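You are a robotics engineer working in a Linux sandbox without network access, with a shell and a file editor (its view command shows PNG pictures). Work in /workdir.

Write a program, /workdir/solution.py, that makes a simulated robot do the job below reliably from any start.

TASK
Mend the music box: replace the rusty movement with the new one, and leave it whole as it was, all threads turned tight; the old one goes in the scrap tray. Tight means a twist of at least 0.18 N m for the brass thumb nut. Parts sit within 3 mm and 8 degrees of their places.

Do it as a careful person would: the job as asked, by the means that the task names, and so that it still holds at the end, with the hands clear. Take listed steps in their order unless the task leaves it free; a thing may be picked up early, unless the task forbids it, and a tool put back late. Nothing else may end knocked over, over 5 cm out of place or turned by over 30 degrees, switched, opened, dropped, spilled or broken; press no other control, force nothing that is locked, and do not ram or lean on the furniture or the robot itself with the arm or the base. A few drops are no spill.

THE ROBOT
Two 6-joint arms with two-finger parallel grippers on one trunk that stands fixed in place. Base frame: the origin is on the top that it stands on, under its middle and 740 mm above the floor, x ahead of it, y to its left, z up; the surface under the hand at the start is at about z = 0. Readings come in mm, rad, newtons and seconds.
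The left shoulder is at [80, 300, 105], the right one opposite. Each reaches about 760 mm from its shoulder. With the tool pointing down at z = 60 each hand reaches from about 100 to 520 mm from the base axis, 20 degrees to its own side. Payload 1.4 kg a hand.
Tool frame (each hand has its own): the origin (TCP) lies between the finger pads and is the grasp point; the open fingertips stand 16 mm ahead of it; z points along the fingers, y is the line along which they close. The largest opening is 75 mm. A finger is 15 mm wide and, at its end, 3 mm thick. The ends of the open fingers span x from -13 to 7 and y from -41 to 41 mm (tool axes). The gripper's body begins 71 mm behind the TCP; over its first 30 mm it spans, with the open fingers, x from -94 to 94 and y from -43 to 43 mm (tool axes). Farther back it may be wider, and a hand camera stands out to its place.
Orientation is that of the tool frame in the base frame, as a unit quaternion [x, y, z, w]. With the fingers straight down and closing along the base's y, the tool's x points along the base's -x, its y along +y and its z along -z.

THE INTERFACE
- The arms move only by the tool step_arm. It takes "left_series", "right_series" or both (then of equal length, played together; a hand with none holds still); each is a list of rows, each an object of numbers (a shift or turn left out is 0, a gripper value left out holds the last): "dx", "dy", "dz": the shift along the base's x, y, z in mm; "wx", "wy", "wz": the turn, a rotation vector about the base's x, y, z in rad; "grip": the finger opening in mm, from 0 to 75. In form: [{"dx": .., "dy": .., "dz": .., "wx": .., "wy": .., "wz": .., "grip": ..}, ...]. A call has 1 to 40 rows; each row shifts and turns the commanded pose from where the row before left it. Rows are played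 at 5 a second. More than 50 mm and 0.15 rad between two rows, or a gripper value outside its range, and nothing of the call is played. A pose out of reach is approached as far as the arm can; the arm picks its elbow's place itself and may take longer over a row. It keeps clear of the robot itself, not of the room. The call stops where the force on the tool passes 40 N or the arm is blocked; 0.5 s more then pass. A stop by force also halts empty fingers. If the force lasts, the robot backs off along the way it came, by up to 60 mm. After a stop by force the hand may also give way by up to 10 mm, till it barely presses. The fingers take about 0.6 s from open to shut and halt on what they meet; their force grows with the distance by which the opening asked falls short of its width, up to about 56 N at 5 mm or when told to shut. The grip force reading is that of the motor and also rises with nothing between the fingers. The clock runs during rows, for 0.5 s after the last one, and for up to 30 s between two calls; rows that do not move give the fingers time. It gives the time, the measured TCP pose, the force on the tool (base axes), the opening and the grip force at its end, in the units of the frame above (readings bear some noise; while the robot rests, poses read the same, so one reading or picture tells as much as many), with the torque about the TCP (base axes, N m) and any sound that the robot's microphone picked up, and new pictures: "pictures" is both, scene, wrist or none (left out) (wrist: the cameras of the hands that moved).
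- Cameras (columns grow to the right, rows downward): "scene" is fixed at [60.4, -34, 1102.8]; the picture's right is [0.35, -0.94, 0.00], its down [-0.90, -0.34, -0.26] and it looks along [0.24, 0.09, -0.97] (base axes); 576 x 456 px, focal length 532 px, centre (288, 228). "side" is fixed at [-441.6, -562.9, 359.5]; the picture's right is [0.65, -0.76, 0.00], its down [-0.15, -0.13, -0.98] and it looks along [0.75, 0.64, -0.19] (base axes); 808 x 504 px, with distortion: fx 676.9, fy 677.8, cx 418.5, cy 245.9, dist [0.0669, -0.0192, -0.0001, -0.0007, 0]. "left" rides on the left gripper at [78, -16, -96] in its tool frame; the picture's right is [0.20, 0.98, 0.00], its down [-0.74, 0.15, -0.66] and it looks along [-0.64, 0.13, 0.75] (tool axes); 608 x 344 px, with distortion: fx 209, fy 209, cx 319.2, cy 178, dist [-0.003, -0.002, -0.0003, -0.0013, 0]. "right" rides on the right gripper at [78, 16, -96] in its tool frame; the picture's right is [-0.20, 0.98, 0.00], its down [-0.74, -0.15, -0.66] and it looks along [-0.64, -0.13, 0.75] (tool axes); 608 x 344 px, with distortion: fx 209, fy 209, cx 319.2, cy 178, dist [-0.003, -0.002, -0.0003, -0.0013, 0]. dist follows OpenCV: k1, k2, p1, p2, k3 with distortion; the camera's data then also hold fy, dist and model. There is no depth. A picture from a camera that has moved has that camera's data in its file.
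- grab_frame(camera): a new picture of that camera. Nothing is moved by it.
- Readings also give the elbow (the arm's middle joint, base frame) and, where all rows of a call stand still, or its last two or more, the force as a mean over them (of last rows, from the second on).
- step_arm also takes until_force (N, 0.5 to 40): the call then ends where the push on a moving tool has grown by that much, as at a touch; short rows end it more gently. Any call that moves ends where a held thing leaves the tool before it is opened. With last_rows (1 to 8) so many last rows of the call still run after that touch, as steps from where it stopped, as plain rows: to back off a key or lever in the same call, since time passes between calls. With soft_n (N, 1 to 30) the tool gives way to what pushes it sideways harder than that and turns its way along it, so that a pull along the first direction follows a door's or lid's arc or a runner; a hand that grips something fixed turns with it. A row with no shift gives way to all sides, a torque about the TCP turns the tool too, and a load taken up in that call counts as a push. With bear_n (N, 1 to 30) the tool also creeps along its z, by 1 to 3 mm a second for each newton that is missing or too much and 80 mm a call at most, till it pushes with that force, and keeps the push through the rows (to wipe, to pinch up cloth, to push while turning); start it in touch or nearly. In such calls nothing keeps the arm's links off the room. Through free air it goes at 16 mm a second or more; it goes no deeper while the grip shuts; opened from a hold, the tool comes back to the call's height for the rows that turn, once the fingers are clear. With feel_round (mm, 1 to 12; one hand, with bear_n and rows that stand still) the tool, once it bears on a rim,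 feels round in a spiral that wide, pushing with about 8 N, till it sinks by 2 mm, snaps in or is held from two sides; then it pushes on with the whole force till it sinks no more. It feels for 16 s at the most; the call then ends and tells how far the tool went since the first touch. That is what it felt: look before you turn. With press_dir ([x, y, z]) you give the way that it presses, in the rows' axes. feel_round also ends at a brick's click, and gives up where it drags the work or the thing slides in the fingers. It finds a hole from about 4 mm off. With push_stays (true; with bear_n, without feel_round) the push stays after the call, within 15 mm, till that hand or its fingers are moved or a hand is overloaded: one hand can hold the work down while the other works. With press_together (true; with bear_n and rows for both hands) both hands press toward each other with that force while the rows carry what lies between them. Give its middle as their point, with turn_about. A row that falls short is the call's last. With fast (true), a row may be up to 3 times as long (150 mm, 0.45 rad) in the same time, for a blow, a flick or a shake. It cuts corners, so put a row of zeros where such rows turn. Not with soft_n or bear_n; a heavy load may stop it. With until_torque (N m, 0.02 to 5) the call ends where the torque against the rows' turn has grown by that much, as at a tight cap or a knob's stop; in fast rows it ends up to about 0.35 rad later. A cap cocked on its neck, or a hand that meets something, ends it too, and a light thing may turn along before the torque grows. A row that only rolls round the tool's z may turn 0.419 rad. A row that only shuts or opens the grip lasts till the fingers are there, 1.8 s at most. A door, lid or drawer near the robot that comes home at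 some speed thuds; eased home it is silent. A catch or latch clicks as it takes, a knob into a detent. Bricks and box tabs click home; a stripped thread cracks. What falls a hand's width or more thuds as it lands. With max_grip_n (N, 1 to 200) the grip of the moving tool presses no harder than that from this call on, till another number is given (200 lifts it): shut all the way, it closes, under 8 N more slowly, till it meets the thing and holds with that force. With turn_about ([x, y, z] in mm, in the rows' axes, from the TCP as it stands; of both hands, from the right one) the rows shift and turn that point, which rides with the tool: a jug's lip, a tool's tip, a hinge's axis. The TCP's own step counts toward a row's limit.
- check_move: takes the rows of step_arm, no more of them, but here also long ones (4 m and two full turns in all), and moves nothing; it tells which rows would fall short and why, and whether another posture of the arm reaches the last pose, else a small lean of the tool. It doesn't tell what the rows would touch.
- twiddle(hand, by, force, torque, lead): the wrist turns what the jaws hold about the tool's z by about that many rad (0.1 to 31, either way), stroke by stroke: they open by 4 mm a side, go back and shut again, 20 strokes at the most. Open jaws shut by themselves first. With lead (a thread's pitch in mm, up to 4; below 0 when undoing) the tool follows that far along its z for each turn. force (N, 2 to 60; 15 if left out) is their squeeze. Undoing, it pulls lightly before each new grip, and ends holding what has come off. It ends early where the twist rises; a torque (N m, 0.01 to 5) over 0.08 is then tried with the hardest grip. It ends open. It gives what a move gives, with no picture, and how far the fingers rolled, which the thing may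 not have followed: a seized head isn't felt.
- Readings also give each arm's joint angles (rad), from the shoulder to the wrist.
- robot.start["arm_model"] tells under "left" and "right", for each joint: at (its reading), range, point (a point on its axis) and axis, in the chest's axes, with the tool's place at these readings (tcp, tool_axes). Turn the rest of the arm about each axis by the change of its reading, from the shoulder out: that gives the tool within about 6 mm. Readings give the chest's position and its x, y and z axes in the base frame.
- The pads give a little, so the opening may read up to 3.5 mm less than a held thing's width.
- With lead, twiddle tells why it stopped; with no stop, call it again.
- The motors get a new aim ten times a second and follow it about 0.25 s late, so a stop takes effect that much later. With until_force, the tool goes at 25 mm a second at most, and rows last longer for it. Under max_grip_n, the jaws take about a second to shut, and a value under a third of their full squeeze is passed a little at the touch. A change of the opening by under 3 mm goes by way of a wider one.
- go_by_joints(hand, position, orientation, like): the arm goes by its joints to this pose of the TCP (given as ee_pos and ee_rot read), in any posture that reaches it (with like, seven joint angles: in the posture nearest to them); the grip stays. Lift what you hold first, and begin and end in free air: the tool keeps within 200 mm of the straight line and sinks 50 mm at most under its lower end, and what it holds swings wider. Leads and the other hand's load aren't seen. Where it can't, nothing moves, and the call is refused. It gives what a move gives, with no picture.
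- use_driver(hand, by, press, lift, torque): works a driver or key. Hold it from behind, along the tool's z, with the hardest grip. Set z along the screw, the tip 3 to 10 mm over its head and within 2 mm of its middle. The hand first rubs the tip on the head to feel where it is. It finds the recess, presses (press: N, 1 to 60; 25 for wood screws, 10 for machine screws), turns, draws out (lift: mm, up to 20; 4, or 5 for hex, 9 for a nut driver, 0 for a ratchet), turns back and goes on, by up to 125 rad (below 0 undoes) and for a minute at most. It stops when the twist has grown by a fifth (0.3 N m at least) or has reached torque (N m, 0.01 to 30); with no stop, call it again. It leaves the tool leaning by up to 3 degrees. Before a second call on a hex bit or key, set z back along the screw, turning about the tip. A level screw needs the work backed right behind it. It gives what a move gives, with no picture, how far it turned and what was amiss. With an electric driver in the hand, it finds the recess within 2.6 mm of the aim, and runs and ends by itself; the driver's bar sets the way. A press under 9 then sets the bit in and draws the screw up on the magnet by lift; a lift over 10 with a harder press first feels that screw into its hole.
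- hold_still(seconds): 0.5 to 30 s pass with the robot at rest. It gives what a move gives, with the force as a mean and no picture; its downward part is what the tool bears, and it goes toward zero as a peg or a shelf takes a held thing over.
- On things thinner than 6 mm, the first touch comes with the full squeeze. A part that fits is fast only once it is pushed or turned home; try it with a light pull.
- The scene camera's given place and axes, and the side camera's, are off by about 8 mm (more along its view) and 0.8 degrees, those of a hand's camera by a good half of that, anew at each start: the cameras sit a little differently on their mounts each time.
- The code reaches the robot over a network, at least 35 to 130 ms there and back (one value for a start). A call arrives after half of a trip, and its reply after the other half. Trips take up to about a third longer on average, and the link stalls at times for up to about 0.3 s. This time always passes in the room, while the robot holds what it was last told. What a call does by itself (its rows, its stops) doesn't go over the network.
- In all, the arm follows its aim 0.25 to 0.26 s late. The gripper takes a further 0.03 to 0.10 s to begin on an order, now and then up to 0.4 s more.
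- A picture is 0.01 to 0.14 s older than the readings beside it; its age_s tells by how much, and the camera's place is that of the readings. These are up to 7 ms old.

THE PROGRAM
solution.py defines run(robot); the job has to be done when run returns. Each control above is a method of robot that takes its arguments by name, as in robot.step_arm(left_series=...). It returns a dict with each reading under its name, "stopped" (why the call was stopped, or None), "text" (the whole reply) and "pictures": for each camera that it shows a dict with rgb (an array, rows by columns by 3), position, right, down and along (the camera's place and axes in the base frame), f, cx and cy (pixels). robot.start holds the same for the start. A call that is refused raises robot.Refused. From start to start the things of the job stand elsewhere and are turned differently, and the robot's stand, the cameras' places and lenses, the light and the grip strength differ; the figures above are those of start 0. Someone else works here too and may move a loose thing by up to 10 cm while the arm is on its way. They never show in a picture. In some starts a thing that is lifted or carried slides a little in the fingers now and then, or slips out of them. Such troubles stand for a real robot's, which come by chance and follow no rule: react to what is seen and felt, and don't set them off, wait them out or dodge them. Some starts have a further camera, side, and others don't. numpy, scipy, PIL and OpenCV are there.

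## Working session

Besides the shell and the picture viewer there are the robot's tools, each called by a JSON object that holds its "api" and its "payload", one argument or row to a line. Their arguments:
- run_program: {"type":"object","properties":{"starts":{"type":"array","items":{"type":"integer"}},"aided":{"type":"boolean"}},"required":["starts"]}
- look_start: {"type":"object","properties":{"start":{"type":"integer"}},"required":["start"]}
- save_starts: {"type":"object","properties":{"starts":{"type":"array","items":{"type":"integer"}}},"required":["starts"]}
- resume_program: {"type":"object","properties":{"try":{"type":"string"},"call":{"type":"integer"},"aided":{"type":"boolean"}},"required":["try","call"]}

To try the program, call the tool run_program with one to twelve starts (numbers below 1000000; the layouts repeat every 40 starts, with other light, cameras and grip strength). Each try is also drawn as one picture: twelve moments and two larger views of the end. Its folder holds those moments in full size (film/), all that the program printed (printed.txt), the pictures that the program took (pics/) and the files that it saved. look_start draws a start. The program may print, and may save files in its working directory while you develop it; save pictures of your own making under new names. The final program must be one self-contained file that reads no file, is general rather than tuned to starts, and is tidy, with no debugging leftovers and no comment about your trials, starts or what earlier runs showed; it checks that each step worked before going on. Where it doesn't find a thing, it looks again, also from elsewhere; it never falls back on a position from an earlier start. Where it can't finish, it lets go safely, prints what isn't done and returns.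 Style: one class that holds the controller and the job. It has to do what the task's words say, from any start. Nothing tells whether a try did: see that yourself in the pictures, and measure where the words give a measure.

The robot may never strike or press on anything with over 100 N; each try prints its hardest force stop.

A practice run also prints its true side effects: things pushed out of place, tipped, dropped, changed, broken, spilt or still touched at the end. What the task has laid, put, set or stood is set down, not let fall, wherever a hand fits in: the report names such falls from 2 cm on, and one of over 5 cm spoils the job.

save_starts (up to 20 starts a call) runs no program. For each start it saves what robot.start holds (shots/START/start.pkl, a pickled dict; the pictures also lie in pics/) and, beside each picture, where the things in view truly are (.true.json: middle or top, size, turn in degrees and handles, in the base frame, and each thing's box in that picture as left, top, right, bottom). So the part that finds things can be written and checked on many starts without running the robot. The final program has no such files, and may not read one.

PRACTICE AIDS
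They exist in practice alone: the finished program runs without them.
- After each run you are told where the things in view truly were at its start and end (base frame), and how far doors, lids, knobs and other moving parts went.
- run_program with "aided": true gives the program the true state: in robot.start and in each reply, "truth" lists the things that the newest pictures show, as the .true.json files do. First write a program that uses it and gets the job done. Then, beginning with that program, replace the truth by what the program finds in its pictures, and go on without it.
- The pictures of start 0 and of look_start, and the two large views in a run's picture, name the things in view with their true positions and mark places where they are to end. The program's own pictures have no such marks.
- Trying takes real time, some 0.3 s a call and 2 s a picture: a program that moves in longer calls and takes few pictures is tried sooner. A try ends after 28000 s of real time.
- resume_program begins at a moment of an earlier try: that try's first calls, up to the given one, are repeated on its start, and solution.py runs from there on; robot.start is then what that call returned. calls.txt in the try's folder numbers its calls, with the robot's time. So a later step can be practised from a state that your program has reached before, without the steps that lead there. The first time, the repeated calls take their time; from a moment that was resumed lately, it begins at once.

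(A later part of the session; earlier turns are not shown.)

```bash
cd /workdir; cat src/c_model.py
```

```text
# ---------------------------------------------------------------- the arms

JOINTS = [0, 1, 3, 4, 5, 6]
HANDS = dict(left=1, right=-1)
TIP = 15.5
FINGER = [(TIP, 6.0, -5.8, 0.0, 2.75), (-11.6, 6.1, -30.2, 0.8, 7.5), (-48.0, 6.3, -62.0, 3.0, 22.4)]


def arm_of(start, hand):
    model, chest = start["arm_model"][hand], np.array(start["chest position"])
    return dict(home=np.array(model["at"])[JOINTS], range=np.array(model["range"])[JOINTS], side=HANDS[hand],
                points=np.array(model["point"])[JOINTS] + chest, axes=unit(np.array(model["axis"])[JOINTS]),
                foot=(model["point"][0] + chest) * (1, 1, 0),
                tool=pose(model["tcp"] + chest, Rotation.from_matrix(np.array(model["tool_axes"]).T).as_matrix()))


def forward(arm, joints):
    """The tool's pose at these joint angles, its change with each of them, and where the joints are."""
    frame, axes, points = np.eye(4), np.zeros((6, 3)), np.zeros((6, 3))
    for n, (axis, point) in enumerate(zip(arm["axes"], arm["points"])):
        axes[n], points[n] = frame[:3, :3] @ axis, apply(frame, point)
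        swing = turn(axis * (joints[n] - arm["home"][n]))
        frame = frame @ pose(point - swing @ point, swing)
    frame = frame @ arm["tool"]
    return frame, np.vstack([np.cross(axes, frame[:3, 3] - points).T, axes.T]), points


def bearing(arm, place):
    return np.arctan2(place[1] - arm["foot"][1], place[0] - arm["foot"][0])


def radius(arm, place):
    return np.hypot(place[0] - arm["foot"][0], place[1] - arm["foot"][1])


def joints_for(arm, goal, joints=None):
    """Joint angles, elbow up, that put the tool at a pose; None where the arm is too short."""
    if joints is None:
        out = bearing(arm, goal[:3, 3] - 44 * goal[:3, 0])
        joints = np.array([-arm["side"] * out, 0.2, 1.8, 1.14, 1.57, arm["side"] * wrap(heading(goal) + np.pi - out)])
    scale = np.array([1, 1, 1, 200, 200, 200])
    for _ in range(15):
        frame, change, _ = forward(arm, joints)
        miss = np.r_[goal[:3, 3] - frame[:3, 3], turn_of(goal @ inv(frame))] * scale
        if np.abs(miss).max() < 0.01:
            return joints
        change = change * scale[:, None]
        step = np.linalg.solve(change.T @ change + np.eye(6), change.T @ miss)
        joints = joints + step * min(1, 0.5 / np.abs(step).max())
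    return None


def rows_between(a, b, size=1):
    step = np.r_[b[:3, 3] - a[:3, 3], turn_of(b @ inv(a))]
    n = int(max(np.linalg.norm(step[:3]) / 45, np.linalg.norm(step[3:]) / 0.14) / size) + 1
    return [dict(zip(("dx", "dy", "dz", "wx", "wy", "wz"), (step / n).tolist())) for _ in range(n)]


def finger_solids(opening, paint):
    solids = []
    for side in (-1, 1):
        rings = [np.array([(back, side * (opening / 2 + inner), z), (front, side * (opening / 2 + inner), z),
                           (front, side * (opening / 2 + outer), z), (back, side * (opening / 2 + outer), z)])
                 for z, front, back, inner, outer in FINGER]
        solids += [(a, b, paint) for a, b in zip(rings, rings[1:])]
    return solids + [block(-110, 10, -opening / 2 - 30, opening / 2 + 30, -75, -46, "mask")]


def hand_points(opening):
    """Points over the underside of the hand, its camera and the wrist, in the tool's frame."""
    depths, _, backs, _, outers = np.array(FINGER)[::-1].T
    points = []
    for z in np.linspace(TIP, -28, 7):
        back = np.interp(z, depths, backs) if z > -27 else -110
        for x in np.linspace(6, back, int((6 - back) / 9) + 2):
            points += [(x, side * (opening / 2 + y), z) for side in (-1, 1) for y in (0, np.interp(z, depths, outers))]
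    points += [(-44 + 85 * np.cos(a), 85 * np.sin(a), z) for a in np.arange(0, 6.2, 0.4) for z in (-105, -200, -270)]
    wide = max(opening / 2 + 25, 45)
    return np.vstack([points, grid(np.linspace(-100, 10, 9), np.linspace(-wide, wide, 9), [-52]),
                      grid(np.linspace(20, 98, 6), np.linspace(-34, 34, 5), [-80])])


def rod(a, b, width):
    along = unit(b - a)
    axes = Rotation.align_vectors([along], [UP])[0].as_matrix()
    return moved(pose(a, axes), turned(width, width, -width / 2, np.linalg.norm(b - a) + width / 2, "mask", sides=8))


# ---------------------------------------------------------------- the things

def movement_solids(plate, steel, brass, screw):
    drum = moved(pose((0, 13.3, 9.6), turn([0, np.pi / 2, 0])), turned(6.1, 6.1, 2.4, 24.5, brass, sides=16))
    return ([block(-26, 26, -22, 22, 0, 2.7, plate), turned(12, 12, 2.7, 16.8, brass, -12.5),
             turned(5.9, 5.9, 16.8, 41.4, brass, -12.5, sides=16), turned(3, 3, 41.4, 73, steel, -12.5, sides=12), drum,
             block(2.2, 24.8, -20.2, -7.6, 2.7, 8.7, steel), block(3.3, 23.6, -7.6, 6.7, 2.7, 8.9, steel),
             block(-20.8, -3.4, 14, 21, 2.7, 12.4, "dark")]
            + [turned(2.3, 2.3, 8.7, 12, screw, x, -14.2, 12) for x in (7.5, 19.6)])


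def case_solids():
    solids = [block(-38.8, 38.8, -84.8, 84.8, 0, 7, "case"), block(-32, 32, -79.5, 79.5, 7, 8, "case")]
    for s in (-1, 1):
        solids += [block(27 * s, 32 * s, -79.5, 79.5, 8, 40, "case"), block(-27, 27, 58 * s, 79.5 * s, 8, 40, "case"),
                   turned(2.4, 2.4, 40, 58, "screw", 0, 67 * s, 10),
                   (block(23 * s, 27.2 * s, -43, 18, 8, 0, "")[0], block(26.5 * s, 27.2 * s, -43, 18, 0, 15.5, "")[1], "rail"),
                   (block(-27, 27, 27.3 * s - 12.5, 30.6 * s - 12.5, 8, 0, "")[0],
                    block(-27, 27, 30 * s - 12.5, 30.6 * s - 12.5, 0, 15.5, "")[1], "rail")]
    return solids


NUT = shape([turned(7, 7, 0, 4.7, "brass", sides=12), turned(12.8, 12.8, 4.7, 13.7, "brass")])
SHAPES = {
    "board": shape([block(-60, 60, -115, 115, 0, 14, "board")]
                   + [turned(3.6, 3.6, 14, 15.5, "screw", x, y, 12) for x in (-48, 48) for y in (-103, 103)]
                   + [block(40 * s, 51.8 * s, -70, 70, 14, 22.5, "fence") for s in (-1, 1)]
                   + [block(-29.7, 29.7, 86 * s, 100 * s, 14, 22.5, "fence") for s in (-1, 1)]),
    "case": shape(case_solids()),
    "rusty movement": shape(movement_solids("rust", "rust", "rust", "rust")),
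    "new movement": shape(movement_solids("plate", "metal", "brass", "screw")),
    "cover": shape([block(-29.2, 29.2, -79.3, 79.3, 0, 8, "cover")]),
    "left nut": NUT,
    "right nut": NUT,
    "dish": shape([turned(26.6, 26.6, 1.2, 11.3, "metal", sides=32)], [(22.3, 6.5), (12, 12), (4, 12)]),
    "cone": shape([turned(12.1, 12.1, 0, 9.5, "pink"), turned(12.1, 3.1, 9.5, 54.3, "pink")]),
    "tray": shape([block(-65, 65, -55, 55, 0, 4, "tray")] + [block(62 * s, 65 * s, -55, 55, 4, 22, "tray") for s in (-1, 1)]
                  + [block(-62, 62, 52 * s, 55 * s, 4, 22, "tray") for s in (-1, 1)]),
    "mat": shape([block(-50, 50, -45, 45, 0, 5, "mat")]),
    "leaflet": shape([(block(-96.5, 96.5, -210, 210, 0, 0, "")[0], block(54, 56.5, -210, 210, 0, 265, "")[1], "paper")]),
}
CLOSED_BOX = shape([block(-60, 60, -115, 115, 0, 14, "board"), block(-38.8, 38.8, -84.8, 84.8, 14, 21, "case"),
                    block(-32, 32, -79.5, 79.5, 21, 54, "case"), block(-29.2, 29.2, -79.3, 79.3, 54, 62, "cover")]
                   + [block(40 * s, 51.8 * s, -70, 70, 14, 22.5, "fence") for s in (-1, 1)]
                   + [block(-29.7, 29.7, 86 * s, 100 * s, 14, 22.5, "fence") for s in (-1, 1)])
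FIXTURES = shape([turned(52, 52, 0, 30, "mask"), turned(30, 30, 30, 130, "mask")])

# How a part is held: the grasp point on it, the opening to come with, the squeeze, and the width that then reads.
GRIPS = {"cone": ((0, 0, 19.5), 46, 20, 23.1), "dish": ((0, 0, 20.5), 72, 25, 52.6), "nut": ((0, 0, 19.5), 40, 30, 24.7),
         "cover": ((0, 0, 20.3), 75, 30, 57.5), "movement": ((-12.5, 0, 40), 34, 35, 11.1)}
ROUND, FLAT, TAPERED = ("cone", "dish", "nut"), ("dish", "cover"), ("cone", "movement")
PADS, TIPS = pose(UP * 11), pose(UP * TIP)

# Where a part belongs: what it sits on, its pose there, its play, and the heights at which it has to find its way in.
CASE = pose((0, 0, 14))
POCKET = upright((0, -12.5, 8), -np.pi / 2)
SEATS = {"rusty movement": ("case", POCKET, 0.7, (32, 7.5)),
         "new movement": ("case", POCKET, 0.7, (32, 7.5)),
         "cover": ("case", pose((0, 0, 40)), 0.5, (42, 19)),
         "left nut": ("case", pose((0, 67, 48)), 0.2, (11,)),
         "right nut": ("case", pose((0, -67, 48)), 0.2, (11,)),
         "dish": ("spindle", pose((-12.5, 0, 41.5)), 0.5, (32.5,)),
         "cone": ("spindle", pose((-12.5, 0, 53.5)), 0.3, (20.5,))}
PITCH, TURNS, THREAD, TIGHT = 0.8, 6.0, 5.0, 0.3
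PROBES = [(0, 0, 0)] * 2 + [tuple(toward(angle) * 2.2) for angle in np.arange(6) * np.pi / 3]
RELAY = 6.0

# What the fixed cameras look for: its shape, the middle and half widths of the area, and the yaws to try.
SURVEY = {"board": (CLOSED_BOX, (270, 0, 0), (220, 380), np.arange(-1.56, 1.57, 0.13)),
          "tray": (SHAPES["tray"], (280, 0, 0), (280, 420), np.arange(-1.6, 1.5, 0.2)),
          "mat": (SHAPES["mat"], (250, 0, 0), (280, 420), np.arange(-1.6, 1.5, 0.2)),
          "leaflet": (SHAPES["leaflet"], (550, 0, 0), (220, 380), np.arange(-0.6, 0.61, 0.06)),
          "new movement": (SHAPES["new movement"], (240, 0, 0), (265, 420), np.arange(16) * np.pi / 8)}

# The estimate has six numbers for each of these: joint errors, joint play, and the poses of cameras and things.
NAMES = [hand + part for hand in HANDS for part in ("", " play", " camera")] + ["scene camera", "side camera", *SHAPES]
SLOT = {name: slice(6 * n, 6 * n + 6) for n, name in enumerate(NAMES)}
SIZE = 6 * len(NAMES)
PLAY = 0.003
SEEN = 0.22


def kind(name):
    return name.split()[-1]


def points_on(body):
    ends = body["ends"]
    points = np.vstack([ends[:, 0] + (ends[:, 1] - ends[:, 0]) * share for share in np.arange(0, 1, 0.05)])
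    return points[np.unique(np.round(points / 7), axis=0, return_index=True)[1]]


POINTS = {name: points_on(body) for name, body in SHAPES.items()}
```

```bash
cd /workdir; cat src/d_ctl.py
```

```text
class Mender:
    """Keeps one estimate of the arms' errors and of where everything is, and does the job by it."""

    def __init__(self, robot):
        self.robot = robot
        self.now = robot.start
        self.arms = {hand: arm_of(robot.start, hand) for hand in HANDS}
        self.joints = {hand: self.read_joints(hand) for hand in HANDS}
        self.aim = {hand: self.read_pose(hand) for hand in HANDS}
        self.sag = {hand: np.zeros(6) for hand in HANDS}
        self.drag = {hand: np.array([0.005, 0.007, 0.009, 0.005, 0.004, 0.005]) for hand in HANDS}
        self.state, self.cov = np.zeros(SIZE), np.zeros((SIZE, SIZE))
        self.frames, self.parent = {}, {}
        self.active, self.view, self.calibrated = None, None, set()
        self.unsure, self.lost = {"new movement", "tray"}, set()
        self.spindle = "rusty movement"
        self.wound = dict.fromkeys(("left nut", "right nut"), TURNS * 2 * np.pi - 0.3)
        for hand in HANDS:
            self.loosen(hand, [0.035] * 6)
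            self.loosen(hand + " play", [PLAY] * 6)
        for camera, picture in robot.start["pictures"].items():
            frame = view_of(picture)["frame"]
            if camera in HANDS:
                self.enter(camera + " camera", camera, inv(self.read_pose(camera)) @ frame, [3, 3, 6] + [0.008] * 3)
            else:
                self.enter(camera + " camera", None, frame, [8, 8, 15] + [0.014] * 3)

    # ------------------------------------------------------------ the estimate

    def read_pose(self, hand):
        return pose(self.now[hand + "_ee_pos"], Rotation.from_quat(self.now[hand + "_ee_rot"]).as_matrix())

    def read_joints(self, hand):
        read = np.array(self.now[hand + "_joint angles"])[JOINTS]
        finer = joints_for(self.arms[hand], self.read_pose(hand), read)
        return read if finer is None else finer

    def opening(self, hand):
        return float(self.now[hand + "_grip_width"])

    def take(self, reply):
        """Takes over the readings of a reply; what is known of the joints' play fades as they move."""
        self.now = reply
        for hand in HANDS:
            joints, keep = self.read_joints(hand), np.ones(SIZE)
            keep[SLOT[hand + " play"]] = np.exp(-np.abs(joints - self.joints[hand]) / 0.3)
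            self.state *= keep
            self.cov = self.cov * np.outer(keep, keep) + np.diag((1 - keep ** 2) * PLAY ** 2)
            self.joints[hand] = joints
        return reply

    def offset(self, hand):
        return self.state[SLOT[hand]] + self.state[SLOT[hand + " play"]]

    def where(self, name):
        """The true pose of a hand, camera or thing, and its change with the estimate."""
        change = np.zeros((6, SIZE))
        if name is None:
            return np.eye(4), change
        if name in HANDS:
            frame, rates, _ = forward(self.arms[name], self.joints[name] + self.offset(name))
            change[:, SLOT[name]] = change[:, SLOT[name + " play"]] = carried(pose(axes=frame[:3, :3])) @ rates
            return frame, change
        base, change = self.where(self.parent[name])
        change = carried(self.frames[name]) @ change
        change[:, SLOT[name]] += np.eye(6)
        return base @ self.frames[name], change

    def at(self, name):
        return self.where(name)[0]

    def relative(self, name, base):
        (frame, change), (origin, origin_change) = self.where(name), self.where(base)
        frame = inv(origin) @ frame
        return frame, change - carried(frame) @ origin_change

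    def root(self, name):
        return name if self.parent.get(name) is None else self.root(self.parent[name])

    def held(self, hand):
        return next((name for name in SHAPES if self.parent.get(name) == hand), None)

    def loosen(self, name, spread):
        self.cov[SLOT[name], SLOT[name]] += spread if np.ndim(spread) == 2 else spread_of(spread)

    def enter(self, name, parent, frame, spread):
        """Puts a thing into the estimate afresh."""
        self.frames[name], self.parent[name] = frame, parent
        self.cov[SLOT[name]] = self.cov[:, SLOT[name]] = 0
        self.loosen(name, spread)

    def attach(self, name, parent, spread):
        """From now on a thing rides on another, where it is now, give or take the spread."""
        self.frames[name], change = self.relative(name, parent)
        self.parent[name] = parent
        self.cov[SLOT[name]] = change @ self.cov
        self.cov[:, SLOT[name]] = self.cov @ change.T
        self.loosen(name, spread)

    def learn(self, name, base, measured, information, pull=0.0):
        """A Kalman step on the measured pose of one thing in the frame of another."""
        total = np.zeros(SIZE)
        for _ in range(2):
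            frame, change = self.relative(name, base)
            gain = self.cov @ change.T @ np.linalg.inv(np.eye(6) + information @ change @ self.cov @ change.T)
            step = gain @ (pull + information @ (step_of(inv(frame) @ measured) + change @ total)) - total
            total += step
            self.state += step
            self.frames = {other: frame @ nudge(step[SLOT[other]]) for other, frame in self.frames.items()}
        self.cov = self.cov - gain @ information @ change @ self.cov
        self.cov = (self.cov + self.cov.T) / 2

    def know(self, name, base, frame, spread, axes=np.eye(4)):
        self.learn(name, base, frame, spread_of(1 / np.array(spread), axes))

    # ------------------------------------------------------------ seeing

    def picture(self, camera):
        return view_of(self.robot.grab_frame(camera=camera)["pictures"][camera])

    def robot_shape(self, hands=HANDS):
        solids = []
        for hand in hands:
            frame, _, joints = forward(self.arms[hand], self.joints[hand] + self.offset(hand))
            chain = [self.arms[hand]["foot"], joints[1], joints[2], joints[3], joints[5]]
            solids += [rod(a, b, 42) for a, b in zip(chain, chain[1:])]
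            solids.append(moved(frame, block(-110, 20, -70, 70, -140, 0, "mask")))
        return shape(solids)

    def scenery(self, camera, without=()):
        """What a camera should see, as (shape, pose in the camera); the robot comes first."""
        back = inv(self.at(camera + " camera"))
        if camera in HANDS:
            own = shape(finger_solids(self.opening(camera), "mask")), back @ self.at(camera)
        else:
            own = self.robot_shape(), back
        return [own, (FIXTURES, back)] + [(SHAPES[name], back @ self.at(name))
                                          for name in SHAPES if name in self.frames and name not in without]

    def marks(self, camera, view, name, spacing=3.0, clear=2.0):
        return outline(view, SHAPES[name], self.relative(name, camera + " camera")[0], self.scenery(camera, [name]),
                       spacing, clear)

    def match(self, camera, view, name, doubt=0.0):
        """Fits a thing to a picture near its estimate: the pose, its evidence and its merit, or None if not in view."""
        guess, change = self.relative(name, camera + " camera")
        cov, others = change @ self.cov @ change.T + doubt, self.scenery(camera, [name])
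        rough = self.marks(camera, view, name, 2.0 if kind(name) in ROUND else 5.0, 1.0)
        if len(rough["points"]) < 10:
            return None
        if name == "board":
            for rider in [other for other in ("case", "cover") if self.root(other) == name]:
                more = self.marks(camera, view, rider, 5.0, 1.0)
                more["points"] = apply(self.relative(rider, name)[0], more["points"])
                rough = {key: np.concatenate([rough[key], more[key]], -2) for key in rough}
        return refine(view, SHAPES[name], others, guess, cov, align(view, rough, guess, cov)[0])

    def measure(self, camera, view, name, doubt=None):
        """Learns a thing's pose from a picture and gives the merit; it has shifted within a doubt if that fits far better."""
        fit = self.match(camera, view, name)
        other = None if doubt is None else self.match(camera, view, name, doubt)
        if other and other[3] > max(1.2 * (fit[3] if fit else 0) + 0.04, SEEN):
            self.loosen(name, doubt)
            fit = other
        if fit and fit[3] > SEEN:
            self.learn(name, camera + " camera", *fit[:3])
        return fit[3] if fit else 0.0

    def look(self, hand, *names):
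        """Measures the box, what is on it or in the hand, and the named things, which may have shifted; gives the merits."""
        self.view, held = self.picture(hand), self.held(hand)
        self.loosen(hand + " play", [PLAY / 2] * 6)
        doubts = {name: spread_of([2.5, 2.5, 3, 0.04, 0.04, 0.04]) for name in names}
        if held:
            self.loosen(held, [0.3, 0.3, 0.3, 0.008, 0.008, 0.008])
            doubts[held] = spread_of([3, 0.3, 5, 0.01, 0.09, 0.01], inv(PADS) @ self.frames[held])
        return {name: self.measure(hand, self.view, name, doubts.get(name)) for name in SHAPES
                if name in self.frames and (self.root(name) in ("board", hand) or name in names)}

    def spot(self, camera, view, name, body, centre, reach, yaws, least, fallen=False):
        """Looks for a thing on the table, or fallen onto whatever is there, and enters it if it shows well enough."""
        centre, open_to_view, fall, seeds = np.multiply(centre, (1.0, 1, 0)), [name, "mat"], None, []
        under = [other for other in SHAPES if other in self.frames and other != name]
        if fallen:
            height = relief([self.thing(other) for other in under], centre)
            open_to_view += ["tray"] + [other for other in under if self.root(other) == "board" and kind(other) != kind(name)]
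            fall = functools.partial(let_fall, POINTS[name], height=height)
            parent, seat = self.seat(name)
            if np.linalg.norm((self.at(parent) @ seat)[:2, 3] - centre[:2]) < reach[0] and self.root(parent) == "board":
                seeds = [self.at(parent) @ raised(seat, by) for by in np.arange(0, SEATS[name][3][-1] + 1, 5)]
        score, frame = hunt(view, self.at(camera + " camera"), body, [upright((0, 0, 0), yaw) for yaw in yaws], centre,
                            np.array(reach, float), uncovered(view, self.scenery(camera, open_to_view)),
                            self.scenery(camera, [name]), fall, seeds)
        if score < least:
            return False
        rough = name in SEATS and gap(apply(frame, POINTS[name]), [self.thing(other) for other in under]) < 8
        near, level = 3 if camera in HANDS else 5, pose(axes=frame[:3, :3])
        self.enter(name, None, frame, spread_of([300, 300, *([3, 0.07, 0.07] if rough else [0.1, 0.002, 0.002]), 1], level))
        self.know(name, camera + " camera", inv(self.at(camera + " camera")) @ frame,
                  [near, near, np.inf, np.inf, np.inf, 0.06], level)
        return True

    def survey(self, views):
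        for camera, view in views.items():
            for name, search in SURVEY.items():
                if name not in self.frames:
                    self.spot(camera, view, name, *search, 0.2 if name == "leaflet" else 0.35)
                    if name == "board" and name in self.frames:
                        self.enter("case", "board", CASE, [0.8, 0.8, 0.05, 0.001, 0.001, 0.01])
                        for part in SEATS:
                            if part != "new movement":
                                self.enter(part, *self.seat(part), self.play_of(part))
        return [name for name in SURVEY if name not in self.frames]

    def calibrate(self, hand):
        """Learns where the hand's camera sits from the fingers' outline, then the arm's errors from views of the box."""
        for opening in (20, 50, 75):
            self.jaws(hand, opening)
            view, body = self.picture(hand), shape(finger_solids(self.opening(hand), "finger"))
            guess, change = self.relative(hand, hand + " camera")
            cov = change @ self.cov @ change.T
            frame = align(view, outline(view, body, guess, spacing=5), guess, cov, tries=3000)[0]
            fit = refine(view, body, (), guess, cov, frame, (4, 3, 2))
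            if fit and fit[3] > SEEN:
                self.learn(hand, hand + " camera", *fit[:3])
        good = 0
        for swing, back in ((0, 130), (0.9, 60), (-0.9, 40), (0.4, 100), (-0.4, 100), (0, 200)):
            if good < 3 and self.peek(hand, self.at("board")[:3, 3], swing, back, 170):
                good += self.look(hand)["board"] > SEEN
        if good < 2:
            raise RuntimeError("the %s hand can't make out the box" % hand)
        self.calibrated.add(hand)

    def peek(self, hand, place, swing, back, height):
        """Brings the hand to where its camera sees a place, from as near as it can. Tells whether it could."""
        for distance in sorted(range(0, 340, 20), key=lambda distance: abs(distance - back)):
            for yaw in bearing(self.arms[hand], place) + swing * np.array([1, 0.5]):
                tool = pointing(place * (1, 1, 0) - toward(yaw) * distance + UP * height, yaw)
                joints = self.reach(hand, tool, 0.3)
                if joints is not None and radius(self.arms[hand], tool[:3, 3]) > 130 and self.room(hand, [joints]) > 20:
                    self.travel(hand, tool, lean=0.3)
                    return True
        return False

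    # ------------------------------------------------------------ moving

    def play(self, hand, path, grip=None, rest=0, free=False, **options):
        """Commands a path of joint angles, ahead of it by the joints' sag and drag, which free moves teach."""
        arm, size = self.arms[hand], 3 if options.get("fast") else 1
        way, last, aim, rows = np.zeros(6), self.joints[hand], self.aim[hand], []
        for joints in path:
            way, last = np.clip(way + (joints - last) / 0.003, -1, 1), joints
            ahead = joints + self.sag[hand] + self.drag[hand] * way
            before, aim = aim, forward(arm, np.clip(ahead, *(arm["range"] + (0.005, -0.005)).T))[0]
            rows += rows_between(before, aim, size)
        rows += [dict(dx=0.0) for _ in range(rest)]
        if grip is not None:
            rows[0]["grip"] = float(grip)
        for n in range(0, len(rows), 40):
            reply = self.take(self.robot.step_arm(**{hand + "_series": rows[n:n + 40]}, **options))
            if reply["stopped"] or "out of reach" in reply["text"]:
                self.aim[hand] = self.read_pose(hand)
                if "until_torque" in options:
                    return False
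                raise RuntimeError("a move ended early: %s" % (reply["stopped"] or "out of reach"))
        self.aim[hand] = aim
        if free:
            miss = np.clip(last - self.joints[hand], -0.02, 0.02) * (np.abs(way) > 0.99)
            self.sag[hand] = np.clip(self.sag[hand] + 0.6 * miss, -0.04, 0.04)
            self.drag[hand] = np.clip(self.drag[hand] + 0.12 * miss * way, 0.002, 0.03)
        return True

    def jaws(self, hand, opening, force=200):
        """Works the fingers with the command back on the arm, so that the hand doesn't creep meanwhile."""
        before, self.aim[hand] = self.aim[hand], forward(self.arms[hand], self.joints[hand] + self.sag[hand])[0]
        rows = rows_between(before, self.aim[hand]) + [dict(grip=float(opening))]
        self.take(self.robot.step_arm(**{hand + "_series": rows}, max_grip_n=force))
        return self.opening(hand)

    def slack(self, hand, joints):
        """How far motor angles are from the end of their range, and the true angles from their stops."""
        both, limits = np.array([joints, joints + self.offset(hand)]), self.arms[hand]["range"]
        return np.minimum(both - limits[:, 0], limits[:, 1] - both).min()

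    def reach(self, hand, goal, lean=0.0, margin=0.04):
        """Motor angles for a true tool pose; the fingers may lean outward by so much where the wrist needs it."""
        arm, angle = self.arms[hand], 0.0
        axis = toward(bearing(arm, goal[:3, 3]) - np.pi / 2)
        while angle <= lean:
            tool = pose((goal @ TIPS)[:3, 3], turn(axis * angle) @ goal[:3, :3]) @ inv(TIPS)
            near = np.linalg.norm(apply(tool, (-44, 0, -230)) - arm["foot"] - UP * 105) < 560
            joints = joints_for(arm, tool) if near else None
            short = 0.1 if joints is None else margin - self.slack(hand, joints - self.offset(hand))
            if short < 0:
                return joints - self.offset(hand)
            angle += max(0.01, short / 2)
        return None

    def between(self, hand, a, b, pace=30.0):
        """Joint angles from a to b, one set for each row."""
        shift = forward(self.arms[hand], a)[0] - forward(self.arms[hand], b)[0]
        n = int(max(np.linalg.norm(shift[:3, 3]), np.abs(b - a).max() * 280) / pace) + 1
        return list(np.linspace(a, b, n + 1)[1:])

    def line(self, hand, a, b, pace, lean=0.0):
        """Joint angles along a straight line between two true poses."""
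        shift, swing = b[:3, 3] - a[:3, 3], turn_of(b @ inv(a))
        n = int(max(np.linalg.norm(shift), np.linalg.norm(swing) * 200) / pace) + 1
        path = [self.reach(hand, pose(a[:3, 3] + shift * s, turn(swing * s) @ a[:3, :3]), lean, 0.015)
                for s in np.arange(1, n + 1) / n]
        if any(joints is None for joints in path):
            raise RuntimeError("a straight move is out of reach")
        return path

    def slide(self, hand, *goals, pace=6.0, lean=0.0, **options):
        """Moves straight from one true pose to the next."""
        poses = [self.at(hand), *goals]
        self.play(hand, sum((self.line(hand, a, b, pace, lean) for a, b in zip(poses, goals)), []), rest=1, **options)

    def miss(self, hand, joints):
        """How far the fingertips are from where these motor angles would put them: sideways, in height, and turned."""
        here, goal = self.at(hand) @ TIPS, forward(self.arms[hand], joints + self.offset(hand))[0] @ TIPS
        shift = here[:3, 3] - goal[:3, 3]
        return np.array([np.hypot(*shift[:2]), abs(shift[2]), np.linalg.norm(turn_of(here @ inv(goal)))])

    def settle(self, hand, goal, within, tries=4):
        """Brings the tool onto a true pose, each time from the same side, so that friction acts alike."""
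        back = np.array([0.007, -0.013, -0.015, 0.012, 0.008 * HANDS[hand], 0.012])
        want = self.line(hand, goal, goal, 1, 0.3)[0]
        for _ in range(tries):
            if (self.miss(hand, want) < (within, 2, within / 60)).all():
                break
            self.play(hand, [want + back * share for share in (1, 1, 0.6, 0.3, 0.1, 0)], rest=1, free=True)

    def thing(self, name):
        return SHAPES[name], self.at(name)

    def obstacles(self, hand, without=()):
        """All that a hand has to keep clear of: the other arm, the table and the arms' feet, then the rest."""
        other = next(name for name in HANDS if name != hand)
        feet = shape([moved(pose(arm["foot"]), solid) for arm in self.arms.values()
                      for solid in (block(-35, 35, -35, 35, 0, 130, "mask"), block(-35, 35, -100, 100, 0, 4, "mask"))]
                     + [block(-900, 900, -900, 900, -90, -15, "mask")])
        return [(body, np.eye(4)) for body in (self.robot_shape([other]), feet, FIXTURES)] + [
            self.thing(name) for name in SHAPES
            if name in self.frames and self.root(name) not in (hand, *without) and name not in without]

    def room(self, hand, path, opening=75):
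        """The least distance of the hand and its load from anything along a path."""
        points, name = hand_points(opening), self.held(hand)
        if name:
            points = np.vstack([points, apply(self.frames[name], POINTS[name])])
        frames = np.array([forward(self.arms[hand], joints + self.offset(hand))[0] for joints in path])
        return gap(apply(frames, points), self.obstacles(hand))

    def travel(self, hand, goal, grip=None, lean=0.0):
        """Goes up, across and down to a true pose, no higher than is needed to clear everything."""
        here, opening, best = self.at(hand), max(self.opening(hand), grip or 0), None
        if self.reach(hand, goal, lean, 0.0) is None:
            raise RuntimeError("a pose is out of reach")
        for height in np.arange(max(here[2, 3], goal[2, 3]), 280, 12):
            tops = [raised(frame, height - frame[2, 3]) for frame in (here, goal)]
            a, b = (self.reach(hand, top, 0.7, 0.0) for top in tops)
            if a is None or b is None:
                break
            tucked = np.r_[(a[0] + b[0]) / 2, -0.25, 1.75, 1.45, 1.57, (a[5] + b[5]) / 2]
            for cost, across in ((0, self.between(hand, a, b)),
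                                 (3, self.between(hand, a, tucked) + self.between(hand, tucked, b))):
                room = min(self.room(hand, across, opening), 14) - cost - height / 100
                if best is None or room > best[0]:
                    best = (room, tops, across)
            if best[0] > 13.9 - height / 100 - 0.12:
                break
        if best is None:
            raise RuntimeError("there is no way to a pose")
        _, tops, across = best
        up = self.line(hand, here, tops[0], 20, 0.7) if tops[0][2, 3] > here[2, 3] + 1 else []
        down = self.line(hand, tops[1], goal, 15, 0.7) if tops[1][2, 3] > goal[2, 3] + 1 else []
        self.play(hand, up + up[-1:] + across + across[-1:] * bool(down) + down, grip=grip, rest=1, free=True)

    def park(self, hand):
        arm = self.arms[hand]
        self.travel(hand, pointing(arm["foot"] + toward(0.9 * arm["side"]) * 200 + UP * 150, 0.9 * arm["side"]), lean=0.3)

    def use(self, hand):
        """Gives the work to a hand: the other one gets out of its way."""
        if self.active not in (hand, None):
            self.park(self.active)
        self.active = hand
        if hand not in self.calibrated:
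            self.calibrate(hand)
```

```bash
cd /workdir; sed -n 1,270p src/e_job.py
```

```text
    # ------------------------------------------------------------ planning

    def seat(self, name):
        parent, frame = SEATS[name][:2]
        return self.spindle if parent == "spindle" else parent, frame

    def play_of(self, name):
        play = SEATS[name][2]
        return [play, play, 0.2, 0.003, 0.003, 0.001 if kind(name) in ROUND else play / 40]

    def goals(self, name, base):
        """The poses that put a part in the tray or in its place on the box, the one that it had first."""
        if base == "tray":
            return [self.at("tray") @ upright(UP * 4, n * np.pi / 2) for n in range(4)]
        parent, frame = self.seat(name)
        return [self.at(parent) @ frame @ upright(UP * 0, n * np.pi / 12) for n in range(24 if kind(name) in ROUND else 1)]

    def efforts(self, hand, name, tools, base=None):
        """How awkward each of these tool poses is for taking or leaving a part on a base; infinite if it can't be."""
        arm, known, keys = self.arms[hand], {}, [(np.round(tool, 2) + 0).tobytes() for tool in tools]
        obstacles, points = self.obstacles(hand, [name, base])[1:], hand_points(GRIPS[kind(name)][1])
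        lift = SEATS[name][3][0] + 4 if base == "board" else 25
        for key, tool in dict(zip(keys, tools)).items():
            known[key], lean = np.inf, np.pi - tilt(tool)
            low = self.reach(hand, tool) if base != "board" or lean < 0.3 else None
            high = None if low is None else self.reach(hand, raised(tool, lift), 0.15)
            if high is not None:
                room = gap(apply(np.array([raised(tool, by) for by in (0, lift, 60)]), points), obstacles)
                strain = np.linalg.norm(turn_of(forward(arm, high + self.offset(hand))[0] @ inv(tool)))
                if room > -1 and apply(tool, points)[:, 2].min() > -2:
                    known[key] = (0.1 / min(self.slack(hand, low), self.slack(hand, high), 0.5) + 10 * strain + 3 * lean
                                  + 12 / np.clip(room, 1, 30) + max(6 - room, 0) + max(190 - radius(arm, tool[:3, 3]), 0) / 25)
        return [known[key] for key in keys]

    def leaving(self, hand, name, base, grasps):
        """For each grasp and each goal, the effort of leaving a part there; dish and cone are best turned as they were."""
        tools = [goal @ grasp for grasp in grasps for goal in self.goals(name, base)]
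        costs = np.reshape(self.efforts(hand, name, tools, base), (len(grasps), -1))
        costs[:, 1:] += name in ("dish", "cone")
        return costs

    def clear_of_body(self, hand, tool):
        """Asks the robot about poses near an arm's foot."""
        arm = self.arms[hand]
        if radius(arm, tool[:3, 3]) > 215:
            return True
        out = bearing(arm, tool[:3, 3])
        way = [self.joints[hand]] + [self.reach(hand, frame, 0.3, 0.0) for frame in (
            pointing(arm["foot"] + toward(out) * 260 + UP * 140, out), raised(tool, 60), pose(-4 * toward(out) - 4 * UP) @ tool)]
        if any(joints is None for joints in way):
            return False
        path = sum((self.between(hand, a, b, 130) for a, b in zip(way, way[1:])), [])
        poses = [self.aim[hand]] + [forward(arm, joints)[0] for joints in path]
        rows = [rows_between(a, b, 100)[0] for a, b in zip(poses, poses[1:])]
        short = self.robot.check_move(**{hand + "_series": rows}).get(hand + " hand would fall short", "")
        return str(len(rows)) not in short.split("(")[0].replace(",", " ").split()

    def grasps(self, name, base, goal_base):
        """Each hand's ways to hold a part, with the effort of leaving it at its goal so held; RELAY if it can't."""
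        yaws = (-np.pi / 2, np.pi / 2) if name == "cover" else np.arange(24) * np.pi / 12
        leans = (0, 0.25, 0.5) if kind(name) == "movement" and base != "board" else (0,)
        if base != "board" and self.root(name) == name and self.at(name)[2, 3] > 5:
            leans = (0, 0.25, 0.5, -0.25, -0.5)
        point = np.subtract(GRIPS[kind(name)][0], PADS[:3, 3])
        grasps, ways = [pointing(point, yaw, lean) @ inv(PADS) for yaw in yaws for lean in leans], {}
        for hand in HANDS:
            later = self.leaving(hand, name, goal_base, grasps).min(1) if goal_base else np.zeros(len(grasps))
            ways[hand] = list(zip(np.minimum(later, RELAY) + 0.3 * (hand != self.active), grasps))
        return ways

    def options(self, name, frame, base, ways):
        """The ways to take a part at a pose, best first: (effort, hand, grasp)."""
        options = [(cost + later, hand, grasp) for hand in HANDS for (later, grasp), cost in zip(
            ways[hand], self.efforts(hand, name, [frame @ grasp for _, grasp in ways[hand]], base)) if cost < np.inf]
        return sorted(options, key=lambda option: option[0])

    def base(self, name):
        """What a thing is on, other than the bare table."""
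        if self.root(name) != name:
            return self.root(name)
        under = [other for other in ("tray", "mat") if other in self.frames and other != name]
        return next((other for other in under if gap(apply(self.at(name), POINTS[name]), [self.thing(other)]) < 1), None)

    def choose(self, name, goal_base):
        base = self.base(name)
        for _, hand, grasp in self.options(name, self.at(name), base, self.grasps(name, base, goal_base)):
            if self.clear_of_body(hand, self.at(name) @ grasp):
                return hand, grasp
        raise RuntimeError("no hand can get at the " + name)

    def free_spot(self, hand, name, goal_base):
        """A pose on the table for the part in the hand. With a goal, it is one from which some hand can take the part
        there; without, it leaves the ground between the arms free."""
        arm, here, grasp = self.arms[hand], self.at(name), inv(self.frames[name])
        target = self.goals(name, goal_base)[0] if goal_base else here

        def detour(place):
            shared = 0 if goal_base else max(500 - max(radius(other, place) for other in self.arms.values()), 0)
            return (np.linalg.norm(place - here[:3, 3]) + np.linalg.norm(place - target[:3, 3])
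                    + 4 * max(abs(radius(arm, place) - 290) - 50, 0) + 8 * shared)

        ways = {other: [way for way in found if way[0] < RELAY]
                for other, found in self.grasps(name, None, goal_base).items()}
        things, mat = self.obstacles(hand, ["mat"])[2:], [self.thing(mat) for mat in self.frames if mat == "mat"]
        best, tried = (np.inf, None), 0
        for place in sorted(grid(np.arange(110, 460, 25), np.arange(-425, 551, 25), [0]), key=detour):
            if not 200 < radius(arm, place) < 450 or gap(place, things) < 50:
                continue
            frames = [upright(place, heading(here) + n * np.pi / 8) for n in range(16)]
            frames = [frame for frame in frames for points in [apply(frame, POINTS[name])]
                      if gap(points, things) > 30 and gap(points, mat) > 12 and -460 < points[:, 1].min() < 500]
            costs = np.add(self.efforts(hand, name, [frame @ grasp for frame in frames]),
                           [0.1 * abs(wrap(heading(frame) - heading(here))) + 0.05 * tried for frame in frames])
            for cost, frame in sorted(zip(costs, frames), key=lambda entry: entry[0])[:8:2]:
                if cost < best[0] and goal_base:
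                    cost += min([option[0] for option in self.options(name, frame, None, ways)], default=np.inf)
                if cost < best[0]:
                    best = cost, frame
            tried += best[0] < np.inf
            if tried > 20 or tried > 4 and best[0] < (4 if goal_base else 2):
                break
        if best[1] is None:
            raise RuntimeError("there is no free spot for the " + name)
        return best[1]

    # ------------------------------------------------------------ finding loose things

    def find(self, camera, view, name, centre, reach, fallen):
        """Looks for a thing again near a centre. One that lies in its place on the box rides on the box again."""
        yaws = [0] if kind(name) in ROUND else np.arange(16) * np.pi / 8 if name in SEATS and name != "cover" else np.arange(-1.5, 1.6, 0.12)
        if not self.spot(camera, view, name, SHAPES[name], centre, reach, heading(self.at(name)) + np.array(yaws),
                         0.4 if camera in HANDS else 0.35, fallen and name in SEATS):
            return False
        self.unsure.add(name)
        if camera in HANDS:
            if self.measure(camera, view, name) < SEEN:
                return False
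            self.unsure.discard(name)
        if name in SEATS and self.root(self.seat(name)[0]) == "board":
            parent, seat = self.seat(name)
            off = step_of(inv(seat) @ self.relative(name, parent)[0])
            if np.hypot(*off[:2]) < 4 and off[2] < SEATS[name][3][0] and np.hypot(*off[3:5]) < 0.25:
                self.attach(name, parent, [0] * 6)
        return True

    def confirm(self, hand, name):
        """Checks with the hand's camera that a loose thing is where it is taken to be, and finds it anew if not."""
        before = self.at(name)
        if name in self.unsure:
            self.look(hand)
        elif self.look(hand, name)[name] > SEEN + 0.1:
            return True
        for reach in (25, 130):
            if self.find(hand, self.view, name, before[:3, 3], (reach, reach), True):
                return np.abs(step_of(inv(before) @ self.at(name)) / [10, 10, 10, 0.2, 0.2, 0.25]).max() < 1
        self.enter(name, None, before, [5, 5, 3, 0.07, 0.07, 0.07])
        self.search(name)
        return False

    def search(self, name):
        """Looks for a thing that isn't where it was: from close by and from several sides, then with the fixed cameras."""
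        hand, last = self.active, self.at(name)[:3, 3]
        self.lost.add(name)
        self.attach(name, None, [0] * 6)
        if not self.held(hand):
            self.jaws(hand, 75)
        for swing in (0, 1.2, -1.2):
            if self.peek(hand, last, swing, 40, 150):
                self.look(hand)
                if self.find(hand, self.view, name, last, (110, 110), True):
                    return self.lost.discard(name)
        self.park(hand)
        views = {camera: self.picture(camera) for camera in ("scene", "side") if camera + " camera" in self.frames}
        for centre, reach, fallen in ((last, (130, 130), True), ((260, 0, 0), (280, 520), False)):
            if any(self.find(camera, view, name, centre, reach, fallen) for camera, view in views.items()):
                return self.lost.discard(name)
        raise RuntimeError("the %s can't be found" % name)

    # ------------------------------------------------------------ taking and leaving parts

    def above(self, name):
        """How far the tool has to rise from its grasp of a part for the fingertips to be well over it."""
        return SHAPES[name]["high"][2] - GRIPS[kind(name)][0][2] + TIP + 14

    def approach(self, hand, name, grasp):
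        """Brings the open fingers round a part. Tells whether it was still where the grasp was planned."""
        loose = self.root(name) == name
        self.travel(hand, raised(self.at(name) @ grasp, self.above(name) + 15 * loose), GRIPS[kind(name)][1], 0.5)
        if loose and not self.confirm(hand, name):
            return False
        if not loose:
            self.look(hand)
        goal = self.at(name) @ grasp
        self.slide(hand, raised(goal, self.above(name)), goal, lean=0.5, free=True)
        if self.look(hand, *[name] * loose)[name] < 0.7 * SEEN and loose:
            self.unsure.add(name)
            return False
        self.settle(hand, self.at(name) @ grasp, 1.5, 3)
        return True

    def grip(self, hand, name, force=None):
        """Closes the fingers on a part; a little higher or lower if they meet something wider or narrower."""
        _, opening, usual, width = GRIPS[kind(name)]
        for _ in range(3):
            excess = self.jaws(hand, 0, force or usual) - width
            if abs(excess) < 3:
                return
            self.jaws(hand, opening)
            self.slide(hand, raised(self.at(hand), 3 * np.sign(excess)), lean=0.2)
        raise RuntimeError("the fingers didn't close on the " + name)

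    def gripping(self, hand, name):
        width = GRIPS[kind(name)][3]
        return self.now[hand + "_grip_force"] > 5 and (4 if kind(name) in TAPERED else width - 3) < self.opening(hand) < width + 3

    def hold(self, hand, name):
        """Takes a gripped part as riding in the hand, midway between the fingers and flat on their pads."""
        self.attach(name, hand, [0.4, 0.4, 0.4, 0.01, 0.01, 0.01])
        frame, point = self.frames[name], np.subtract(GRIPS[kind(name)][0], PADS[:3, 3])
        across = frame[1, :3] * ((1, 0, 0) if name == "cover" else (1, 1, 0))
        square = Rotation.align_vectors([(0, 1, 0)], [frame[:3, :3] @ unit(across)])[0].as_matrix()
        self.frames[name] = pose(apply(frame, point) * (1, 0, 1), square @ frame[:3, :3]) @ pose(-point)

    def take_up(self, name, goal_base):
        """Takes a part into the hand that suits it best; a flat one with the fingertips down on what it lies on."""
        if kind(name) == "nut" and self.root(name) == "board":
            return self.unscrew(name)
        self.use(self.choose(name, goal_base)[0])
        hand, grasp = self.choose(name, goal_base)
        self.use(hand)
        if self.approach(hand, name, grasp):
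            seated = self.root(name) == "board"
            self.grip(hand, name)
            if kind(name) in FLAT:
                self.jaws(hand, self.opening(hand) + 3.3)
                depth = (inv(self.at(name)) @ self.at(hand))[2, 3] - TIP
                self.slide(hand, self.at(hand) @ pose(UP * (np.clip(depth, 0, 8) + 2)), pace=3)
                self.grip(hand, name)
            self.hold(hand, name)
            self.slide(hand, raised(self.at(hand), SEATS[name][3][0] + 5 if seated else 20), lean=0.3)
            self.loosen("case", np.multiply([0.4, 0.4, 0, 0, 0, 0.004], seated))
            self.check_grip(hand, name)

    def check_grip(self, hand, name):
        """Sees how the part lies in the fingers now."""
        if not self.gripping(hand, name):
            raise RuntimeError("the %s is not in the fingers" % name)
        self.look(hand)

    def release(self, hand, name, parent):
        self.jaws(hand, min(GRIPS[kind(name)][3] + 14, 75))
        self.attach(name, parent, [0.8, 0.8, 1, 0.03, 0.03, 0.001 if kind(name) in ROUND else 0.03])

    def set_down(self, hand, name, goal):
        """Lowers the part in the hand until it stands, lets go and rises."""
        self.travel(hand, raised(goal, 15) @ inv(self.frames[name]), lean=0.3)
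        self.check_grip(hand, name)
        for depth in (6, 10, 14):
            self.slide(hand, raised(goal, -depth) @ inv(self.frames[name]), pace=4, lean=0.2)
            if self.at(name)[2, 3] - goal[2, 3] > 3 - depth:
                break
        self.release(hand, name, None)
        self.know(name, None, upright((*self.at(name)[:2, 3], goal[2, 3]), heading(self.at(name))),
                  [np.inf, np.inf, 0.05, 0.002, 0.002, np.inf])
        self.slide(hand, raised(self.at(hand), self.above(name)), pace=10, lean=0.5)
        if self.look(hand, name)[name] < SEEN:
            self.unsure.add(name)

    def fit(self, hand, name, goal):
```

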